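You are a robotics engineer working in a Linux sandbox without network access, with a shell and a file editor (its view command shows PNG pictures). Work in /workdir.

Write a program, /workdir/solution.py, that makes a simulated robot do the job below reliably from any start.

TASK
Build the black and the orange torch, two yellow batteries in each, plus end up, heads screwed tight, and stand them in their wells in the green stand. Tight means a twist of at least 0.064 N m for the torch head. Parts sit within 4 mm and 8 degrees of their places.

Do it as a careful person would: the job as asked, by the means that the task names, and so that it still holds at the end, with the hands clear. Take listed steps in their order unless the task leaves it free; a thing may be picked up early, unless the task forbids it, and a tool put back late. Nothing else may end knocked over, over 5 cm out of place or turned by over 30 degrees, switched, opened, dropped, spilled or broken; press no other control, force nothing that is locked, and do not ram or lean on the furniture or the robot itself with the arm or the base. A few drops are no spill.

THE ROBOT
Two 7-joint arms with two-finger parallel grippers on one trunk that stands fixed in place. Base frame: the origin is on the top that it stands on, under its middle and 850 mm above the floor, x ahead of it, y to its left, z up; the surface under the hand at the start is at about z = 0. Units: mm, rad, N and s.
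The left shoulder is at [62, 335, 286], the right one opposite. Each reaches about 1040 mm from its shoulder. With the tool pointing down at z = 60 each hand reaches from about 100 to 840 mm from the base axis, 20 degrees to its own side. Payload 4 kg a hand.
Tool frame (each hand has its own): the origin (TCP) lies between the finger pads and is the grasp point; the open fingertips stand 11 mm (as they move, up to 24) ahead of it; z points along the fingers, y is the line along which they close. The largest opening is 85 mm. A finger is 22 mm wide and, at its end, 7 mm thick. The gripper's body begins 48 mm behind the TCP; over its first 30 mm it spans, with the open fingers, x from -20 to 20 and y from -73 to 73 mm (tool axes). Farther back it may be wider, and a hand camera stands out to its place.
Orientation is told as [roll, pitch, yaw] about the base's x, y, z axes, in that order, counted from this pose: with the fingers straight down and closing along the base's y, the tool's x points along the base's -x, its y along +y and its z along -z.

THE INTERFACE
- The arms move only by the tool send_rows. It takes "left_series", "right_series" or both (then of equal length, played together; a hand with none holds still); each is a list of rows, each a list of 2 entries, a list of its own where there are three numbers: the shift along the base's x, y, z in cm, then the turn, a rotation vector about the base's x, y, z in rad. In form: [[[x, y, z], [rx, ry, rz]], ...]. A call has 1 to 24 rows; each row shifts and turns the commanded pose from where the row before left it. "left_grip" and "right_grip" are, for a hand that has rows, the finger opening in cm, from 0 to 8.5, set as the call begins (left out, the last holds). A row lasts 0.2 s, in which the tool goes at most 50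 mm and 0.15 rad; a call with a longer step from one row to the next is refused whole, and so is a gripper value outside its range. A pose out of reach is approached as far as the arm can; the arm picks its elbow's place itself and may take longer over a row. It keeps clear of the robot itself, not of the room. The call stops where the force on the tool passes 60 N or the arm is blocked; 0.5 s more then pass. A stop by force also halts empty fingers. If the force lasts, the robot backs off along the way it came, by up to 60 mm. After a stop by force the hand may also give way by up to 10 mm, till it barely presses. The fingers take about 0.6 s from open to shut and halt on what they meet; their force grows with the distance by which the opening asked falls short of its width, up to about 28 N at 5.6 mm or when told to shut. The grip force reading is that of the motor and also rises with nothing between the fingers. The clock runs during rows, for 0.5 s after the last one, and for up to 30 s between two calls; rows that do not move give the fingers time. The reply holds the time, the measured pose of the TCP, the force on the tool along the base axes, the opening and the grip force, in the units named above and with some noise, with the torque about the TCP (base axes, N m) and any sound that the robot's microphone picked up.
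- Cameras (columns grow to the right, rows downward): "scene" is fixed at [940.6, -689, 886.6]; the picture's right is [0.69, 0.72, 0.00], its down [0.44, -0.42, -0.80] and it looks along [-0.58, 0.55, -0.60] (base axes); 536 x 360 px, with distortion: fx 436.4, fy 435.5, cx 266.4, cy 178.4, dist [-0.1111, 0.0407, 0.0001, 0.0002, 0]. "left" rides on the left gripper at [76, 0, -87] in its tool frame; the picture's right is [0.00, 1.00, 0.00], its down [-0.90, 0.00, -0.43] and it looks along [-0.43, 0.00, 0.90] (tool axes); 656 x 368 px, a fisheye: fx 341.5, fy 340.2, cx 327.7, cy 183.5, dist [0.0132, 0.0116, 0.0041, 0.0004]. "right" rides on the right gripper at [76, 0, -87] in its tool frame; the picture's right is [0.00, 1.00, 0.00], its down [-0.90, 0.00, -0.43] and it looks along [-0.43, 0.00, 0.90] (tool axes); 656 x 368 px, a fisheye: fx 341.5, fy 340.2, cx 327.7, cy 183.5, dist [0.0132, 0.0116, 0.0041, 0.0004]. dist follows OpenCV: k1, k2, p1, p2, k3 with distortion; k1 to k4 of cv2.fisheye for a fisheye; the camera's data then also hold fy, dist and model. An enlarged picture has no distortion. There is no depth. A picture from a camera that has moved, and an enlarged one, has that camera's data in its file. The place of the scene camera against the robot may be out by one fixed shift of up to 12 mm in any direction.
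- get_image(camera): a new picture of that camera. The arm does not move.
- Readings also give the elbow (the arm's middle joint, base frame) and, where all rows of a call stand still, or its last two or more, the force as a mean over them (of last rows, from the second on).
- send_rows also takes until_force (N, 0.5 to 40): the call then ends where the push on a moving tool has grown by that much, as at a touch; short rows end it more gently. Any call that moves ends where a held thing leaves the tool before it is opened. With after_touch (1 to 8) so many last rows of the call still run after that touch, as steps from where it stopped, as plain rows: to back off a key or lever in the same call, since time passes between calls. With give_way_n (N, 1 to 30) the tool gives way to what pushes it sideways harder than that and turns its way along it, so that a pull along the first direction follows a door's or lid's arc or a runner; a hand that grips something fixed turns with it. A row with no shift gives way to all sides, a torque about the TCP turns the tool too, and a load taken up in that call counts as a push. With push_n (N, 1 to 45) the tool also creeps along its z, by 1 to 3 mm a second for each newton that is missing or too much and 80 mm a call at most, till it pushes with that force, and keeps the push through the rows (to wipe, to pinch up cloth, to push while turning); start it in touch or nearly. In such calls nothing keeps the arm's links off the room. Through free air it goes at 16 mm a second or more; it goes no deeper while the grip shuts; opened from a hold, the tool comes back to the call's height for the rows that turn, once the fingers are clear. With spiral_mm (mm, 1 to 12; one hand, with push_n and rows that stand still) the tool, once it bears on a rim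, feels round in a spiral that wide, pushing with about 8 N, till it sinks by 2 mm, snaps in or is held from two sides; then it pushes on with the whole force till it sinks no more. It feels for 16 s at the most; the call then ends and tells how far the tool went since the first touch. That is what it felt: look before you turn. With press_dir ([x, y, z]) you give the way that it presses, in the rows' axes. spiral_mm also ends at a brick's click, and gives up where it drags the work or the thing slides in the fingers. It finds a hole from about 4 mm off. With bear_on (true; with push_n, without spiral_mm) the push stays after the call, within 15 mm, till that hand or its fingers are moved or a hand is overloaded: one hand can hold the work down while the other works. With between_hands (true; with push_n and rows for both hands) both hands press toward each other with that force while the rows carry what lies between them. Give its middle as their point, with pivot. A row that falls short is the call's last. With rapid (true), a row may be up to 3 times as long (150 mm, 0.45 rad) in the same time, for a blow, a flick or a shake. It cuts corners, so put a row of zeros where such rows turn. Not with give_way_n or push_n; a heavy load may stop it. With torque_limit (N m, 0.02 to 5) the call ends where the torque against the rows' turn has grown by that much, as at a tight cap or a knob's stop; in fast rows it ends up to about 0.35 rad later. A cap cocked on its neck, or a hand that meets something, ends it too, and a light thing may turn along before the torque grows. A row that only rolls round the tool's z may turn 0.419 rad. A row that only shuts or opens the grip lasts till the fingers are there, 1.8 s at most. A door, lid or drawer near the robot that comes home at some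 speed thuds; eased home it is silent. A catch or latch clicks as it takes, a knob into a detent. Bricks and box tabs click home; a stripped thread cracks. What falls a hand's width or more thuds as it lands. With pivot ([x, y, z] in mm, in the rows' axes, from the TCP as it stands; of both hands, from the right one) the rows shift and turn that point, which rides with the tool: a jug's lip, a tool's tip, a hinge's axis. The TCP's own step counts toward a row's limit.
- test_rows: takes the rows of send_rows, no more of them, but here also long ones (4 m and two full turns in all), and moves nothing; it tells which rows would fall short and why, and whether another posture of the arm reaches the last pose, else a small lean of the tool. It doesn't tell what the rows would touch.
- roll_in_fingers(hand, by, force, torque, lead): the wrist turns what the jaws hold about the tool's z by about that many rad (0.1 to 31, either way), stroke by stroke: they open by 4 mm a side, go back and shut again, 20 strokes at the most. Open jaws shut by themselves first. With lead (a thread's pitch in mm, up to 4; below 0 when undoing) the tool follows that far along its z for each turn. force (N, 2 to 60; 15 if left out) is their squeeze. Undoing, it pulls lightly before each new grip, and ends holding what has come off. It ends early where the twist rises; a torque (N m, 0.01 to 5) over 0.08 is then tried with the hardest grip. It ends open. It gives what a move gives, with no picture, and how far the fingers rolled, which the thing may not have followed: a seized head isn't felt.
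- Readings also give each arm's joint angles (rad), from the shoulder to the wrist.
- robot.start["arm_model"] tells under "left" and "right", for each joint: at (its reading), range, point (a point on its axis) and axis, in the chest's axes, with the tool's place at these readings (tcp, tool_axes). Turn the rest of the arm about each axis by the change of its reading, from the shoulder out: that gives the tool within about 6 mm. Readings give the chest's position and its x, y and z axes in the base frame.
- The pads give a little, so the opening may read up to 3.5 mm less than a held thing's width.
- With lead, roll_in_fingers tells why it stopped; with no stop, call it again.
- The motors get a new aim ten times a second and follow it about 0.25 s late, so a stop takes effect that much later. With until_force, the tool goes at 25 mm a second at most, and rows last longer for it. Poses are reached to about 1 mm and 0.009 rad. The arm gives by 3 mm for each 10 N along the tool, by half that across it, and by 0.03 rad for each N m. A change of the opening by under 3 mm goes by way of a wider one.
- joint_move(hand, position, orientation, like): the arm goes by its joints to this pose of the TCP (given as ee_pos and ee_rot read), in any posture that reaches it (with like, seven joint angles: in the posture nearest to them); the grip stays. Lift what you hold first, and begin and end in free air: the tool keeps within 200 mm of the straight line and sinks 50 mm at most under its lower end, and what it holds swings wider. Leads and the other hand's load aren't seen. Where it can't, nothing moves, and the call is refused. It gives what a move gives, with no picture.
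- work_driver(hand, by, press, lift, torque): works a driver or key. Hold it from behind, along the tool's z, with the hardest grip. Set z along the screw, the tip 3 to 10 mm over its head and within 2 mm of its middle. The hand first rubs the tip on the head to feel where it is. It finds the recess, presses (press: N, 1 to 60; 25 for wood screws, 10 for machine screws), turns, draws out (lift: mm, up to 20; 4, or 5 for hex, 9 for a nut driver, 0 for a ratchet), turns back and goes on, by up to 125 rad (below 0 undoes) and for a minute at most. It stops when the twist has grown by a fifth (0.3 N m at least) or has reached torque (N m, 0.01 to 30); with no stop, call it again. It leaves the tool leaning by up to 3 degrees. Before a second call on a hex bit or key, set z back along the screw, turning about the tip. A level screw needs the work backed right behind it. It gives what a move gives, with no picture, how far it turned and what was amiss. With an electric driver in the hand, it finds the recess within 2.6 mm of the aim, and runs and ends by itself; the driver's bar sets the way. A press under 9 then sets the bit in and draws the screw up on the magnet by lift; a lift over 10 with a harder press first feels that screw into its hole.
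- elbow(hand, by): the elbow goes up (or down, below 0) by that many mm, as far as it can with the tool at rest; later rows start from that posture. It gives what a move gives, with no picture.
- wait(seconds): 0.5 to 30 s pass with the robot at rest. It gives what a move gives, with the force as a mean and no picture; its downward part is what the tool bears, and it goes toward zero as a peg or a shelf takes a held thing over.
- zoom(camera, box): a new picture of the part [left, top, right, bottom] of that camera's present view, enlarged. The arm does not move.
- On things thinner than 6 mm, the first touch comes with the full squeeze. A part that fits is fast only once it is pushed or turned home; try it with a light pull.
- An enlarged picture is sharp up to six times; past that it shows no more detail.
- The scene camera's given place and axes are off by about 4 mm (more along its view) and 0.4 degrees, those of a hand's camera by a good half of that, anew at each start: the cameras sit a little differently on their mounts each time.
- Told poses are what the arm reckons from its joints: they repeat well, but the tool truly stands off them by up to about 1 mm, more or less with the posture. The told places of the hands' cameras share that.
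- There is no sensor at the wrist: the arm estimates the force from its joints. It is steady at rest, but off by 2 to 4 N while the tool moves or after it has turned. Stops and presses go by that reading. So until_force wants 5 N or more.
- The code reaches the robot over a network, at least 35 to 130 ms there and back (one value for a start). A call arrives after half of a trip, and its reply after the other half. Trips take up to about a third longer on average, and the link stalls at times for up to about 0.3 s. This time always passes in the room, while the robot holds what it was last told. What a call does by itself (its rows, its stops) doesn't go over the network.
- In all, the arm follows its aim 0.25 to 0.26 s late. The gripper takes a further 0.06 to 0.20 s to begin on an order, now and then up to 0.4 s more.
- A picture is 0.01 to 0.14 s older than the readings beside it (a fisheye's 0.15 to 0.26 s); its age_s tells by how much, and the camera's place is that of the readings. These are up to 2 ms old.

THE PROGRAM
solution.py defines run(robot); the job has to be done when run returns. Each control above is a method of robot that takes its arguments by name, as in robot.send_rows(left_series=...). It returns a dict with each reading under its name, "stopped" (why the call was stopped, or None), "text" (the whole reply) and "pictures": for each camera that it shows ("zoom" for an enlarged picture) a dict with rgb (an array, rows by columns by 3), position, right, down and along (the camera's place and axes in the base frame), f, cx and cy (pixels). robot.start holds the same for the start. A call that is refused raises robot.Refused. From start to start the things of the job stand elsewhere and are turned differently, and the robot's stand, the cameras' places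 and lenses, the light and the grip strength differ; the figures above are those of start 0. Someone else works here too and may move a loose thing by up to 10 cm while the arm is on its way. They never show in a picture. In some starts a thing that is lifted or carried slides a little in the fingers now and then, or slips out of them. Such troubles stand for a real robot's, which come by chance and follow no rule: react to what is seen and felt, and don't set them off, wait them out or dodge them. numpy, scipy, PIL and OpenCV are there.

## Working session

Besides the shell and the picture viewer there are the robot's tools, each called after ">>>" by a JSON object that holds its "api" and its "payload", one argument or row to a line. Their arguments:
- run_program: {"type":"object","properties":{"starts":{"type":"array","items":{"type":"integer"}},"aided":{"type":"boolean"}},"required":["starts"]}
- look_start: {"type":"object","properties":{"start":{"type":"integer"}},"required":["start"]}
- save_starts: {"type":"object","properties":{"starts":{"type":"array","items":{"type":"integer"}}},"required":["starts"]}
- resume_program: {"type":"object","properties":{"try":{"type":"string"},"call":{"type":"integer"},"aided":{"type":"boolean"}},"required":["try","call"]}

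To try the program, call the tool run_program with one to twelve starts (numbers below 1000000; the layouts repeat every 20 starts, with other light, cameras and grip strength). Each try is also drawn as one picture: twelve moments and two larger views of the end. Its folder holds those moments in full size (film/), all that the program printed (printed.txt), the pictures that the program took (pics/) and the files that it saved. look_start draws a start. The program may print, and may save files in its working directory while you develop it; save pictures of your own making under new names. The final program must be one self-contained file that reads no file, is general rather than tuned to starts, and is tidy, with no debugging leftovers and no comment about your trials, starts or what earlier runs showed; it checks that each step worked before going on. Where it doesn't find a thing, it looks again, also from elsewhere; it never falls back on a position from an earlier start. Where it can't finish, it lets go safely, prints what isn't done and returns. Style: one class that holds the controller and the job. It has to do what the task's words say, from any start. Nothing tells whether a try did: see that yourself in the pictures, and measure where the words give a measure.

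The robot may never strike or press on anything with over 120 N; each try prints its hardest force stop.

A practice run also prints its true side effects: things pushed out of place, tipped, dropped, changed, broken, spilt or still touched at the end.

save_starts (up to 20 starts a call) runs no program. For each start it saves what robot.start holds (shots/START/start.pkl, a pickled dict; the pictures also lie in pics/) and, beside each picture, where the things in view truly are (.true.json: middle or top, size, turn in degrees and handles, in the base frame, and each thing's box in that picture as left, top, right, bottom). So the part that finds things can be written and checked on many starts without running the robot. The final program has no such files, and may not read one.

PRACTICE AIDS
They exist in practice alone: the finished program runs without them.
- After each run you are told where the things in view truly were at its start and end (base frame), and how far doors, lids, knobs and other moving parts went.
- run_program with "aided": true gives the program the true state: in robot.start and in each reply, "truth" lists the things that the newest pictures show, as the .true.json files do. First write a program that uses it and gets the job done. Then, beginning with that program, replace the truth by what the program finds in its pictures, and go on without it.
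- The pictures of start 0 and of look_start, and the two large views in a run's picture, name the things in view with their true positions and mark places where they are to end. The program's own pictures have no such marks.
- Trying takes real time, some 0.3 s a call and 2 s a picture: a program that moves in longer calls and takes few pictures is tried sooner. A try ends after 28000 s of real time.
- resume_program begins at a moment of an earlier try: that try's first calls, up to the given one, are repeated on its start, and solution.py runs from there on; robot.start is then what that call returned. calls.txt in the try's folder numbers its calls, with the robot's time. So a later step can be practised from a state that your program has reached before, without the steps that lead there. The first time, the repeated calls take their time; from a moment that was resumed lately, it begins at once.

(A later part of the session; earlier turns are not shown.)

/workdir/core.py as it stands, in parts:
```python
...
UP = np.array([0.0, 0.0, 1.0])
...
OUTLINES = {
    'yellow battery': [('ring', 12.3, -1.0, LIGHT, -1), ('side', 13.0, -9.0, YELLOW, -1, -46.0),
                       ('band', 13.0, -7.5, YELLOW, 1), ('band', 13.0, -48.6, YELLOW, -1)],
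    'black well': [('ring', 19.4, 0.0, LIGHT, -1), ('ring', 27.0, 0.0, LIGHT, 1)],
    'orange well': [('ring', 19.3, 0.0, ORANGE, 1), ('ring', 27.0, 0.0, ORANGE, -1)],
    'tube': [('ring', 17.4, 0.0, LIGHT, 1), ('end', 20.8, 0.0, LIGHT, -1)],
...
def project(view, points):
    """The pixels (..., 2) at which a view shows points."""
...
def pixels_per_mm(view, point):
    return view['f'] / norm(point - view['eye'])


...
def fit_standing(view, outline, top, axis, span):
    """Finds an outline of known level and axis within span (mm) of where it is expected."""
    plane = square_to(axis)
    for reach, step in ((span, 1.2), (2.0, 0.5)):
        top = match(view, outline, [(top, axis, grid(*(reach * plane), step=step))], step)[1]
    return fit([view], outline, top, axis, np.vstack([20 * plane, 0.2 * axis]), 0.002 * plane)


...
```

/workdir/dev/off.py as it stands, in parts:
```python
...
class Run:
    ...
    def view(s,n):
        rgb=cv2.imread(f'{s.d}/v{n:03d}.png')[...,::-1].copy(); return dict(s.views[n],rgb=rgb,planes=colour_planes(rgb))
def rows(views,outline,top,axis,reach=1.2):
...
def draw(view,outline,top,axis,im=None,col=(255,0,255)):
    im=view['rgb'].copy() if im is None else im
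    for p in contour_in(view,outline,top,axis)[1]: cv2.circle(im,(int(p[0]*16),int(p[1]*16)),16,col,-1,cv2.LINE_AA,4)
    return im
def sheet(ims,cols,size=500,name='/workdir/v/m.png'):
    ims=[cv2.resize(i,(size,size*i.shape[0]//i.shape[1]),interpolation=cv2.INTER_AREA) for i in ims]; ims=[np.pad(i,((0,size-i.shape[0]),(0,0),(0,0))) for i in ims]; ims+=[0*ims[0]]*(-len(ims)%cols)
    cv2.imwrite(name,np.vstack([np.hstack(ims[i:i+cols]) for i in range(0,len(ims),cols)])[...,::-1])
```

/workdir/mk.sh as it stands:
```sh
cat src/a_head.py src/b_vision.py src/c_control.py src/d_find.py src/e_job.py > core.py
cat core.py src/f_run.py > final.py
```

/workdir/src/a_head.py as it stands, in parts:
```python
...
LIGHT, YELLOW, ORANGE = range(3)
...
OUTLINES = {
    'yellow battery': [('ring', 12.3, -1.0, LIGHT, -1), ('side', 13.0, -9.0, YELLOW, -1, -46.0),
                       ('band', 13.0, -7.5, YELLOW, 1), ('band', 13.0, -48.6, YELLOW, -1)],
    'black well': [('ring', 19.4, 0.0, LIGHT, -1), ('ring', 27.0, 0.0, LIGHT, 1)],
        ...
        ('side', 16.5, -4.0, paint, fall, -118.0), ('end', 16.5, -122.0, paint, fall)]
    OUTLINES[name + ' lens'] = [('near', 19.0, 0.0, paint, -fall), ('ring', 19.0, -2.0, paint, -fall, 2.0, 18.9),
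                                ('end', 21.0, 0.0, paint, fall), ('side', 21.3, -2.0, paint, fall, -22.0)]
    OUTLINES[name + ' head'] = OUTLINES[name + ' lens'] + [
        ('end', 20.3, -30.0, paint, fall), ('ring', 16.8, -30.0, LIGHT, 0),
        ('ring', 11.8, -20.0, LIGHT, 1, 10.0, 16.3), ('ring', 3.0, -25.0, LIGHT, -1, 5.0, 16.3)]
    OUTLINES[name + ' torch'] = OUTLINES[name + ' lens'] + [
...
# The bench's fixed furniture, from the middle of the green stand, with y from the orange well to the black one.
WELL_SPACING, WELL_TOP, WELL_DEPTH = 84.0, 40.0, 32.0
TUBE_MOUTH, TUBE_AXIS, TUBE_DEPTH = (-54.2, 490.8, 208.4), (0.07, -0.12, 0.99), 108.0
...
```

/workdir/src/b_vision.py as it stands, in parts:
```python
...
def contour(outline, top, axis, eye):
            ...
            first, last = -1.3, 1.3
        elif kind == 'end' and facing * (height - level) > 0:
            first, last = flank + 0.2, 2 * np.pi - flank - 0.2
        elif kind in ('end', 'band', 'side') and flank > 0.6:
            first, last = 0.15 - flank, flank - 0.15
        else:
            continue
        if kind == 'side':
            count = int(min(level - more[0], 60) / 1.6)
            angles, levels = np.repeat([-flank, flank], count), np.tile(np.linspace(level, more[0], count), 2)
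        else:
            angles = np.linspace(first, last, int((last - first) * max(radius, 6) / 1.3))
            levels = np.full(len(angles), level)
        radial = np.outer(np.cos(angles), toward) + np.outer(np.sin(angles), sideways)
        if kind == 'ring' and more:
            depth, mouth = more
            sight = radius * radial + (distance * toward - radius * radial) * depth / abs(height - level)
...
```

View /workdir/v/m.png

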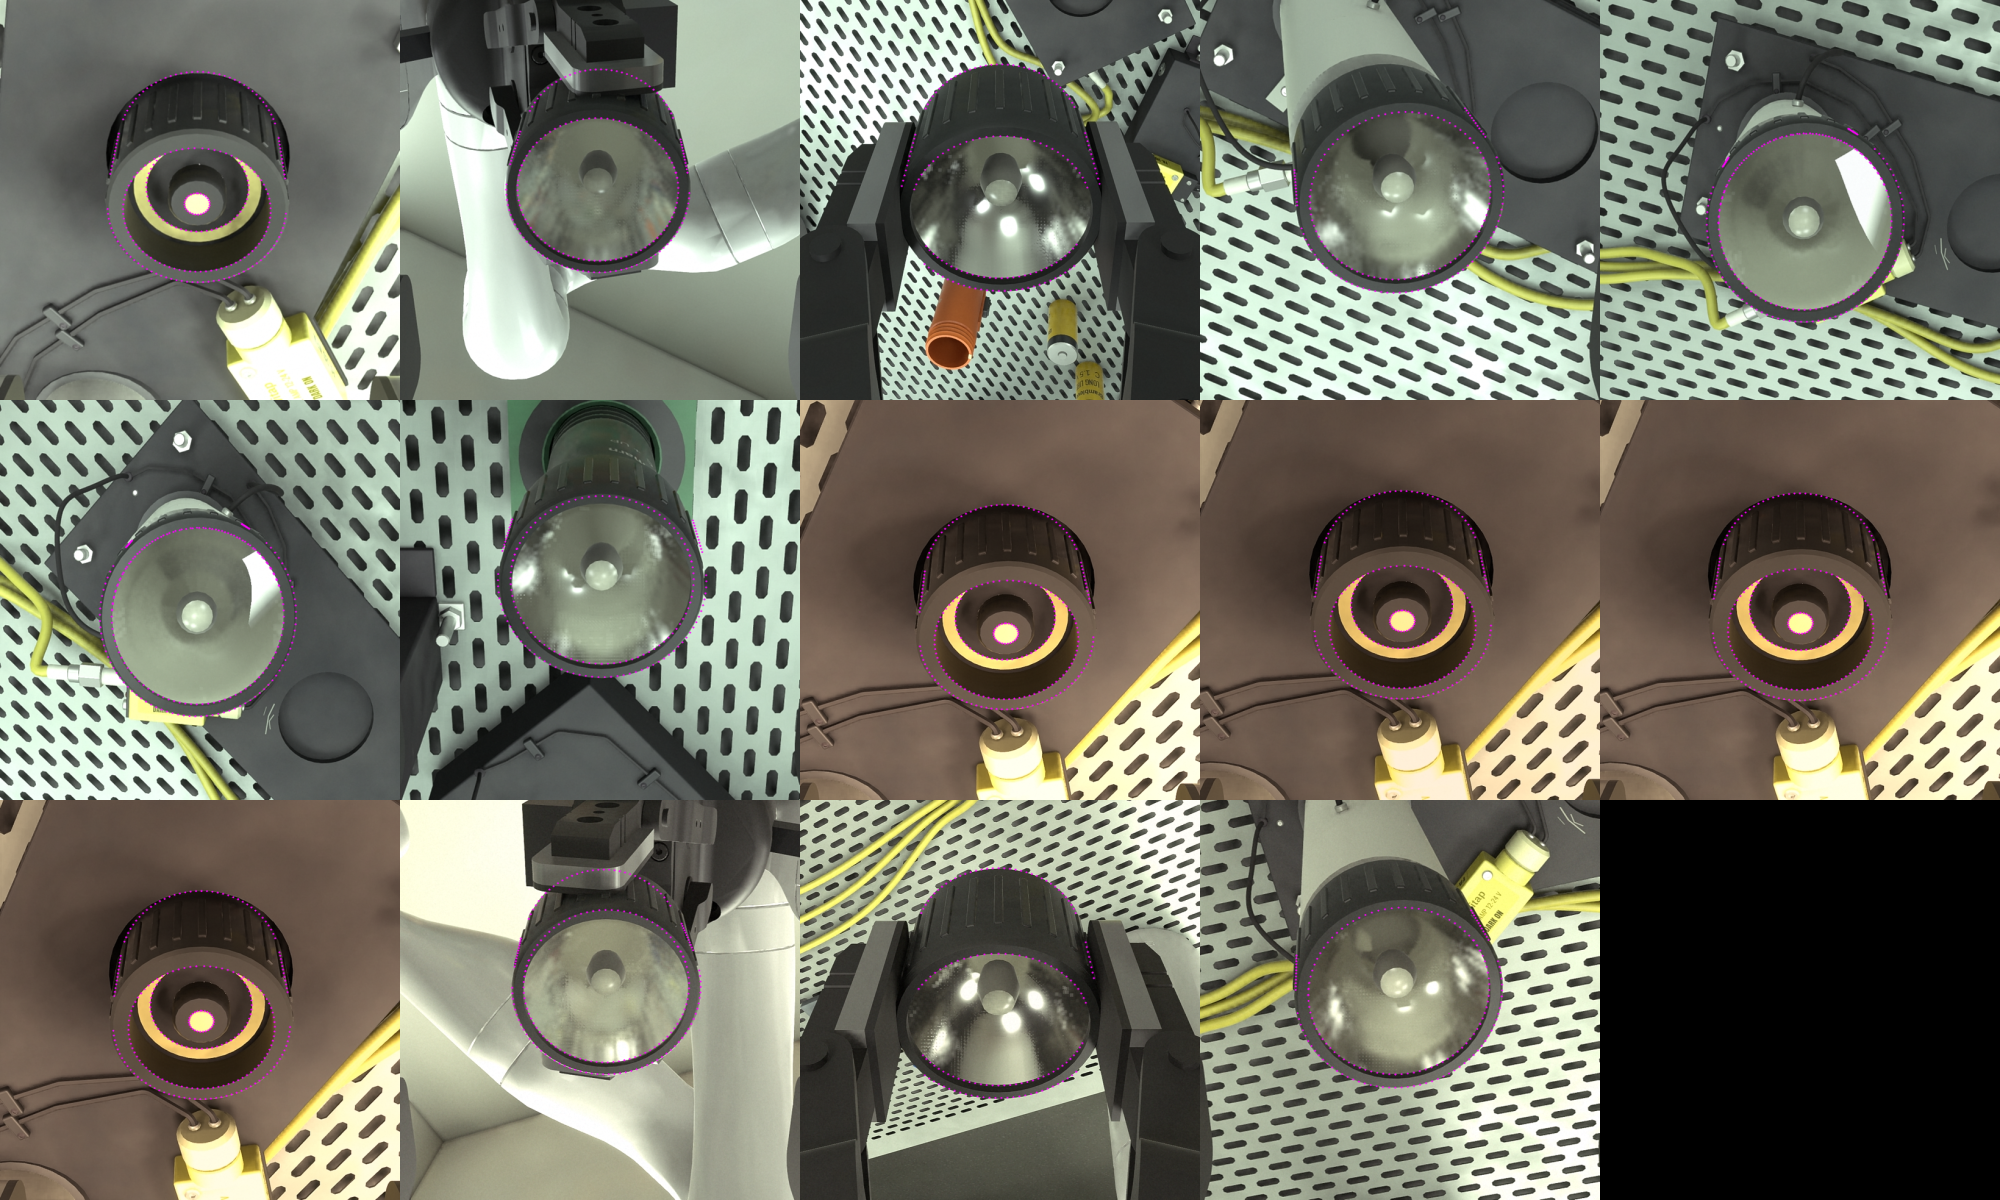

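```bash
cd /workdir && python3 - <<'E'
s=open('src/a_head.py').read()
s=s.replace("""[('ring', 12.3, -1.0, LIGHT, -1), ('side', 13.0, -9.0, YELLOW, -1, -46.0),
                       ('band', 13.0, -7.5, YELLOW, 1), ('band', 13.0, -48.6, YELLOW, -1)]""","""[('ring', 12.55, -1.0, LIGHT, -1), ('side', 12.9, -10.0, YELLOW, -1, -46.0),
                       ('band', 12.7, -8.4, YELLOW, 1), ('band', 12.7, -48.4, YELLOW, -1)]""")
s=s.replace("""[('near', 19.0, 0.0, paint, -fall), ('ring', 19.0, -2.0, paint, -fall, 2.0, 18.9),
                                ('end', 21.0, 0.0, paint, fall), ('side', 21.3, -2.0, paint, fall, -22.0)]""","""[('near', 18.75, -0.3, paint, -fall), ('ring', 18.75, -1.2, paint, -fall, 1.0, 18.7),
                                ('end', 21.2, 0.0, paint, fall), ('side', 21.6, -8.0, paint, fall, -24.0)]""")
s=s.replace("""        ('end', 20.3, -30.0, paint, fall), ('ring', 16.8, -30.0, LIGHT, 0),
        ('ring', 11.8, -20.0, LIGHT, 1, 10.0, 16.3), ('ring', 3.0, -25.0, LIGHT, -1, 5.0, 16.3)]""","""        ('end', 20.7, -30.0, paint, fall), ('ring', 17.0, -30.0, LIGHT, 0),
        ('ring', 12.45, -19.6, LIGHT, 1, 10.4, 16.3), ('ring', 3.0, -25.9, LIGHT, -1, 4.0, 16.3)]""")
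s=s.replace("84.0, 40.0, 32.0","84.0, 40.0, 34.0")
open('src/a_head.py','w').write(s)
s=open('src/b_vision.py').read()
s=s.replace("count = int(min(level - more[0], 60) / 1.6)","count = int(min((level - more[0]) * distance / np.hypot(distance, height), 40))")
open('src/b_vision.py','w').write(s)
E
sh mk.sh; python3 dev/t7.py "orange rim,orange barrel" 013_start21 | sed 's/@[-0-9.]*//g' | cut -c1-250 | awk 'NR<14||/^\[/';  python3 dev/t7.py "black rim" 013_start21 013_start22 013_start35 | sed 's/@[-0-9.]*//g' | cut -c1-250; python3 dev/t7.py tube 013_start21;  python3 dev/t7.py "black torch" 013_start21;python3 dev/t7.py "black well" 013_start21
```

```text
013_start21 146 orange barrel  [187.64 -90.81 121.48] [ 0. -0.  1.] 0.97 ang 25 ring13.95: n66 -0.06 ±0.00 s0.38 | end16.32: n40 +0.01 ±0.07 s0.20 | side16.29: n80 +0.01 ±0.07 s0.14 | end16.07: n29 +0.01 ±0.07 s0.15
013_start21 154 orange barrel held [452.57 135.9  363.8 ] [ 0.06 -0.12  0.99] 0.87 ang 40 ring13.95: n40 -0.07 ±0.08 s0.31 | end16.32: n17 +0.38 ±0.08 s0.14 | side16.29: n66 +0.00 ±0.08 s0.14 | end16.07: n29 +0.00 ±0.08 s0.19
013_start21 165 orange rim  [392.77 162.75 221.21] [ 0.07 -0.12  0.99] 0.97 ang 25 ring13.95: n66 -0.05 ±0.00 s0.28 | end16.32: n39 -0.05 ±0.06 s0.16
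013_start21 176 orange rim  [392.45 163.05 221.36] [ 0.07 -0.12  0.99] 0.95 ang 31 ring13.95: n66 +0.02 ±0.00 s0.28 | end16.32: n38 +0.05 ±0.14 s0.19
013_start21 184 orange rim  [392.18 162.49 221.54] [ 0.07 -0.12  0.99] 0.97 ang 0 ring13.95: n66 +0.03 ±0.05 s0.30 | end16.32: n73 +0.03 ±0.05 s0.19
013_start21 197 orange rim  [393.46 161.79 221.48] [ 0.07 -0.12  0.99] 0.87 ang 0 ring13.95: n66 +0.04 ±0.00 s0.27 | end16.32: n62 +0.04 ±0.06 s0.19
013_start21 206 orange rim  [393.36 163.3  221.8 ] [ 0.07 -0.12  0.99] 0.86 ang 0 ring13.95: n66 +0.12 ±0.00 s0.28 | end16.32: n73 +0.12 ±0.10 s0.18
013_start21 231 orange rim  [392.31 163.49 221.62] [ 0.07 -0.12  0.99] 0.88 ang 3 ring13.95: n66 -0.01 ±0.06 s0.28 | end16.32: n73 -0.01 ±0.06 s0.19
013_start21 240 orange rim  [392.48 163.81 221.58] [ 0.07 -0.12  0.99] 0.88 ang 3 ring13.95: n66 -0.01 ±0.06 s0.28 | end16.32: n73 -0.07 ±0.00 s0.19
013_start21 267 orange rim  [391.58 163.55 221.61] [ 0.07 -0.12  0.99] 0.88 ang 3 ring13.95: n66 -0.01 ±0.06 s0.27 | end16.32: n73 -0.08 ±0.00 s0.19
013_start21 278 orange rim  [393.34 163.75 221.75] [ 0.07 -0.12  0.99] 0.87 ang 3 ring13.95: n66 +0.05 ±0.06 s0.28 | end16.32: n73 -0.01 ±0.06 s0.19
013_start21 304 orange rim  [393.16 163.99 221.82] [ 0.07 -0.12  0.99] 0.88 ang 3 ring13.95: n66 +0.05 ±0.06 s0.27 | end16.32: n73 -0.01 ±0.06 s0.19
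013_start21 314 orange rim  [392.98 164.14 221.95] [ 0.07 -0.12  0.99] 0.88 ang 3 ring13.95: n66 +0.05 ±0.06 s0.27 | end16.32: n73 -0.01 ±0.06 s0.19
[('ring', 13.95, 0.45, 0, 1), ('end', 16.32, -1.05, 2, -1)]
013_start21 50 black rim  [392.48 162.85 221.5 ] [ 0.07 -0.12  0.99] 0.87 ang 31 ring14.0: n66 -0.03 ±0.00 s0.40 | end16.39: n39 -0.09 ±0.35 s0.30
013_start21 58 black rim  [392.74 162.51 221.73] [ 0.07 -0.12  0.99] 0.99 ang 0 ring14.0: n66 +0.03 ±0.00 s0.23 | end16.39: n74 -0.02 ±0.00 s0.45
013_start21 71 black rim  [392.51 162.23 221.61] [ 0.07 -0.12  0.99] 0.92 ang 8 ring14.0: n66 -0.02 ±0.06 s0.25 | end16.39: n53 -0.02 ±0.06 s0.41
013_start21 81 black rim  [392.74 162.62 221.49] [ 0.07 -0.12  0.99] 0.99 ang 0 ring14.0: n66 -0.06 ±0.05 s0.25 | end16.39: n74 -0.06 ±0.05 s0.46
013_start21 103 black rim  [391.71 163.6  221.63] [ 0.07 -0.12  0.99] 0.94 ang 2 ring14.0: n66 -0.14 ±0.13 s0.22 | end16.39: n74 -0.08 ±0.06 s0.44
013_start22 83 black rim  [391.29 113.25 222.51] [ 0.07 -0.12  0.99] 0.97 ang 2 ring14.0: n66 -0.00 ±0.06 s0.36 | end16.39: n74 -0.00 ±0.06 s0.42
013_start22 91 black rim  [391.28 112.75 222.56] [ 0.07 -0.12  0.99] 0.98 ang 0 ring14.0: n66 -0.02 ±0.05 s0.23 | end16.39: n74 -0.02 ±0.05 s0.45
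013_start35 60 black rim  [393.24 264.28 222.82] [ 0.07 -0.12  0.99] 0.87 ang 3 ring14.0: n66 +0.06 ±0.00 s0.26 | end16.39: n74 +0.06 ±0.06 s0.45
013_start35 70 black rim  [393.83 263.39 222.61] [ 0.07 -0.12  0.99] 0.87 ang 1 ring14.0: n66 +0.03 ±0.00 s0.15 | end16.39: n74 +0.03 ±0.05 s0.47
013_start35 81 black rim  [393.9  263.05 222.66] [ 0.07 -0.12  0.99] 0.86 ang 3 ring14.0: n66 +0.06 ±0.00 s0.16 | end16.39: n74 +0.06 ±0.06 s0.44
013_start35 89 black rim  [393.42 262.82 222.43] [ 0.07 -0.12  0.99] 0.87 ang 0 ring14.0: n66 -0.02 ±0.05 s0.20 | end16.39: n74 -0.02 ±0.05 s0.46
013_start35 148 black rim  [393.64 262.28 222.7 ] [ 0.07 -0.12  0.99] 0.88 ang 2 ring14.0: n66 +0.04 ±0.00 s0.21 | end16.39: n74 +0.04 ±0.06 s0.50
[('ring', 14.0, 0.88, 0, 1), ('end', 16.39, -0.92, 0, 1)]
013_start21 155 tube  [390.26 165.03 207.65] [ 0.07 -0.12  0.99] 0.97 ang 6 ring17.34@0.03: n82 -0.04 ±0.00 s0.22 | end20.7@-0.04: n75 +0.03 ±0.00 s0.42
[('ring', 17.34, 0.03, 0, 1), ('end', 20.7, -0.04, 0, -1)]
013_start21 132 black torch held [ 445.21 -254.66  218.03] [-0.    0.02  1.  ] 0.84 ang 42 near18.86@-0.12: n33 +0.03 ±0.08 s0.22 | ring18.81@-1.41: n33 +0.03 ±0.00 s0.38 | end21.21@0.04: n29 +0.03 ±0.00 s0.37 | side21.46@-8.0: n12 -0.90 ±0.00 s0.03 | side16.44@-45.0: n80 +0.03 ±0.08 s0.33 | end16.41@-142.01: n30 +0.03 ±0.00 s0.20
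[('near', 18.86, -0.12, 0, -1), ('ring', 18.81, -1.41, 0, -1, 1.0, 18.7), ('end', 21.21, 0.04, 0, 1), ('side', 21.46, -8.0, 0, 1, -24.0), ('side', 16.44, -45.0, 0, 1, -138.0), ('end', 16.41, -142.01, 0, 1)]Traceback (most recent call last):
  File "/workdir/dev/t7.py", line 50, in <module>
    tune(sys.argv[1].split(','),None)
    ~~~~^^^^^^^^^^^^^^^^^^^^^^^^^^^^^
  File "/workdir/dev/t7.py", line 41, in tune
    b=np.concatenate(b); w=np.ones(len(b)); P=np.diag([(3 if k[0] in 'rl' else .3) if isinstance(k[0],str) else .3 for k in key])
ValueError: need at least one array to concatenate
```

```bash
cd /workdir && cat > dev/t8.py <<'E'
from off import *
out=[]
for k,n,t in (('013_start22',8,(268.8,-277.6,30)),('012_start21',25,(325,-260,30)),('013_start21',209,(328.7,-263,30))):
    r=Run(k); v=r.view(n); o=OUTLINES['orange head']
    for top,ax in ((np.array(t,float),UP),(np.array(t,float)-30*UP,-UP)):
        f=fit_standing(v,o,top,ax,6); print(k,n,f.top,f.share,f.count,rows([v],o,f.top,f.axis,1.5)); im=draw(v,o,f.top,f.axis); c=project(v,f.top-15*f.axis); h=int(32*pixels_per_mm(v,f.top)); out.append(cv2.getRectSubPix(im,(2*h,2*h),tuple(c)))
r=Run('013_start21')
for n in (155,184,206,197):
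    v=r.view(n); name='tube' if n==155 else 'orange rim'; o=OUTLINES[name]; t,a=[(f[2],f[3]) for f in r.fits if f[0]==n][0]; f=fit_standing(v,o,t,a,4); print(n,f.top,f.share); out.append(draw(v,o,f.top,f.axis))
for n in (58,81):
    v=r.view(n); name='black rim'; o=OUTLINES[name]; t,a=[(f[2],f[3]) for f in r.fits if f[0]==n][0]; f=fit_standing(v,o,t,a,4); print(n,f.top,f.share); out.append(draw(v,o,f.top,f.axis))
sheet(out,4,500)
E
python3 dev/t8.py | sed 's/@[-0-9.]*//g' | cut -c1-330
```

```text
013_start22 8 [ 269.08 -277.59   30.01] 0.732620320855615 187 near18.75: n37 -0.64 ±0.17 s0.12 | ring18.75: n45 -0.13 ±0.00 s0.15 | end21.2: n47 +0.04 ±0.17 s0.15 | side21.6: n16 +0.22 ±0.17 s0.17 | end20.7: n42 +0.04 ±0.17 s0.14 | ring17.0: n0  | ring12.45: n0  | ring3.0: n0 
013_start22 8 [ 269.28 -278.17    0.06] 0.47619047619047616 252 near18.75: n0  | ring18.75: n0  | end21.2: n43 +0.13 ±0.00 s0.14 | side21.6: n16 +0.31 ±0.09 s0.17 | end20.7: n46 +0.13 ±0.18 s0.15 | ring17.0: n80 +0.49 ±0.54 s0.14 | ring12.45: n39 +0.67 ±0.72 s0.00 | ring3.0: n28 -0.87 ±0.63 s0.03
012_start21 25 [ 325.06 -260.21   29.97] 0.6596858638743456 191 near18.75: n37 -1.05 ±0.23 s0.11 | ring18.75: n43 -0.37 ±0.00 s0.15 | end21.2: n46 +0.08 ±0.23 s0.13 | side21.6: n22 +0.08 ±0.11 s0.16 | end20.7: n43 -0.15 ±0.23 s0.16 | ring17.0: n0  | ring12.45: n0  | ring3.0: n0 
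012_start21 25 [ 325.44 -260.68   -0.01] 0.524 250 near18.75: n0  | ring18.75: n0  | end21.2: n44 -0.33 ±0.23 s0.16 | side21.6: n22 +0.14 ±0.23 s0.16 | end20.7: n45 +0.14 ±0.23 s0.13 | ring17.0: n80 +0.25 ±0.82 s0.20 | ring12.45: n31 -0.10 ±0.93 s0.01 | ring3.0: n28 +0.72 ±0.58 s0.00
013_start21 209 [ 329.05 -263.73   30.03] 0.8563829787234043 188 near18.75: n37 -0.29 ±0.07 s0.16 | ring18.75: n49 -0.02 ±0.07 s0.13 | end21.2: n54 +0.04 ±0.07 s0.17 | side21.6: n12 +0.14 ±0.10 s0.14 | end20.7: n36 +0.21 ±0.10 s0.07 | ring17.0: n0  | ring12.45: n0  | ring3.0: n0 
013_start21 209 [ 329.28 -263.38    0.13] 0.39245283018867927 265 near18.75: n0  | ring18.75: n0  | end21.2: n36 +0.14 ±0.08 s0.07 | side21.6: n10 +0.25 ±0.16 s0.15 | end20.7: n52 +0.21 ±0.23 s0.17 | ring17.0: n80 +0.76 ±0.55 s0.11 | ring12.45: n59 -0.02 ±0.78 s0.01 | ring3.0: n28 -0.56 ±0.62 s0.07
155 [390.23 165.04 207.66] 0.9620253164556962
184 [392.23 162.45 221.41] 0.48175182481751827
206 [393.36 163.29 221.56] 0.48175182481751827
197 [393.47 161.78 221.31] 0.515625
58 [392.76 162.49 221.67] 0.48175182481751827
81 [392.78 162.51 221.6 ] 0.4744525547445255
```

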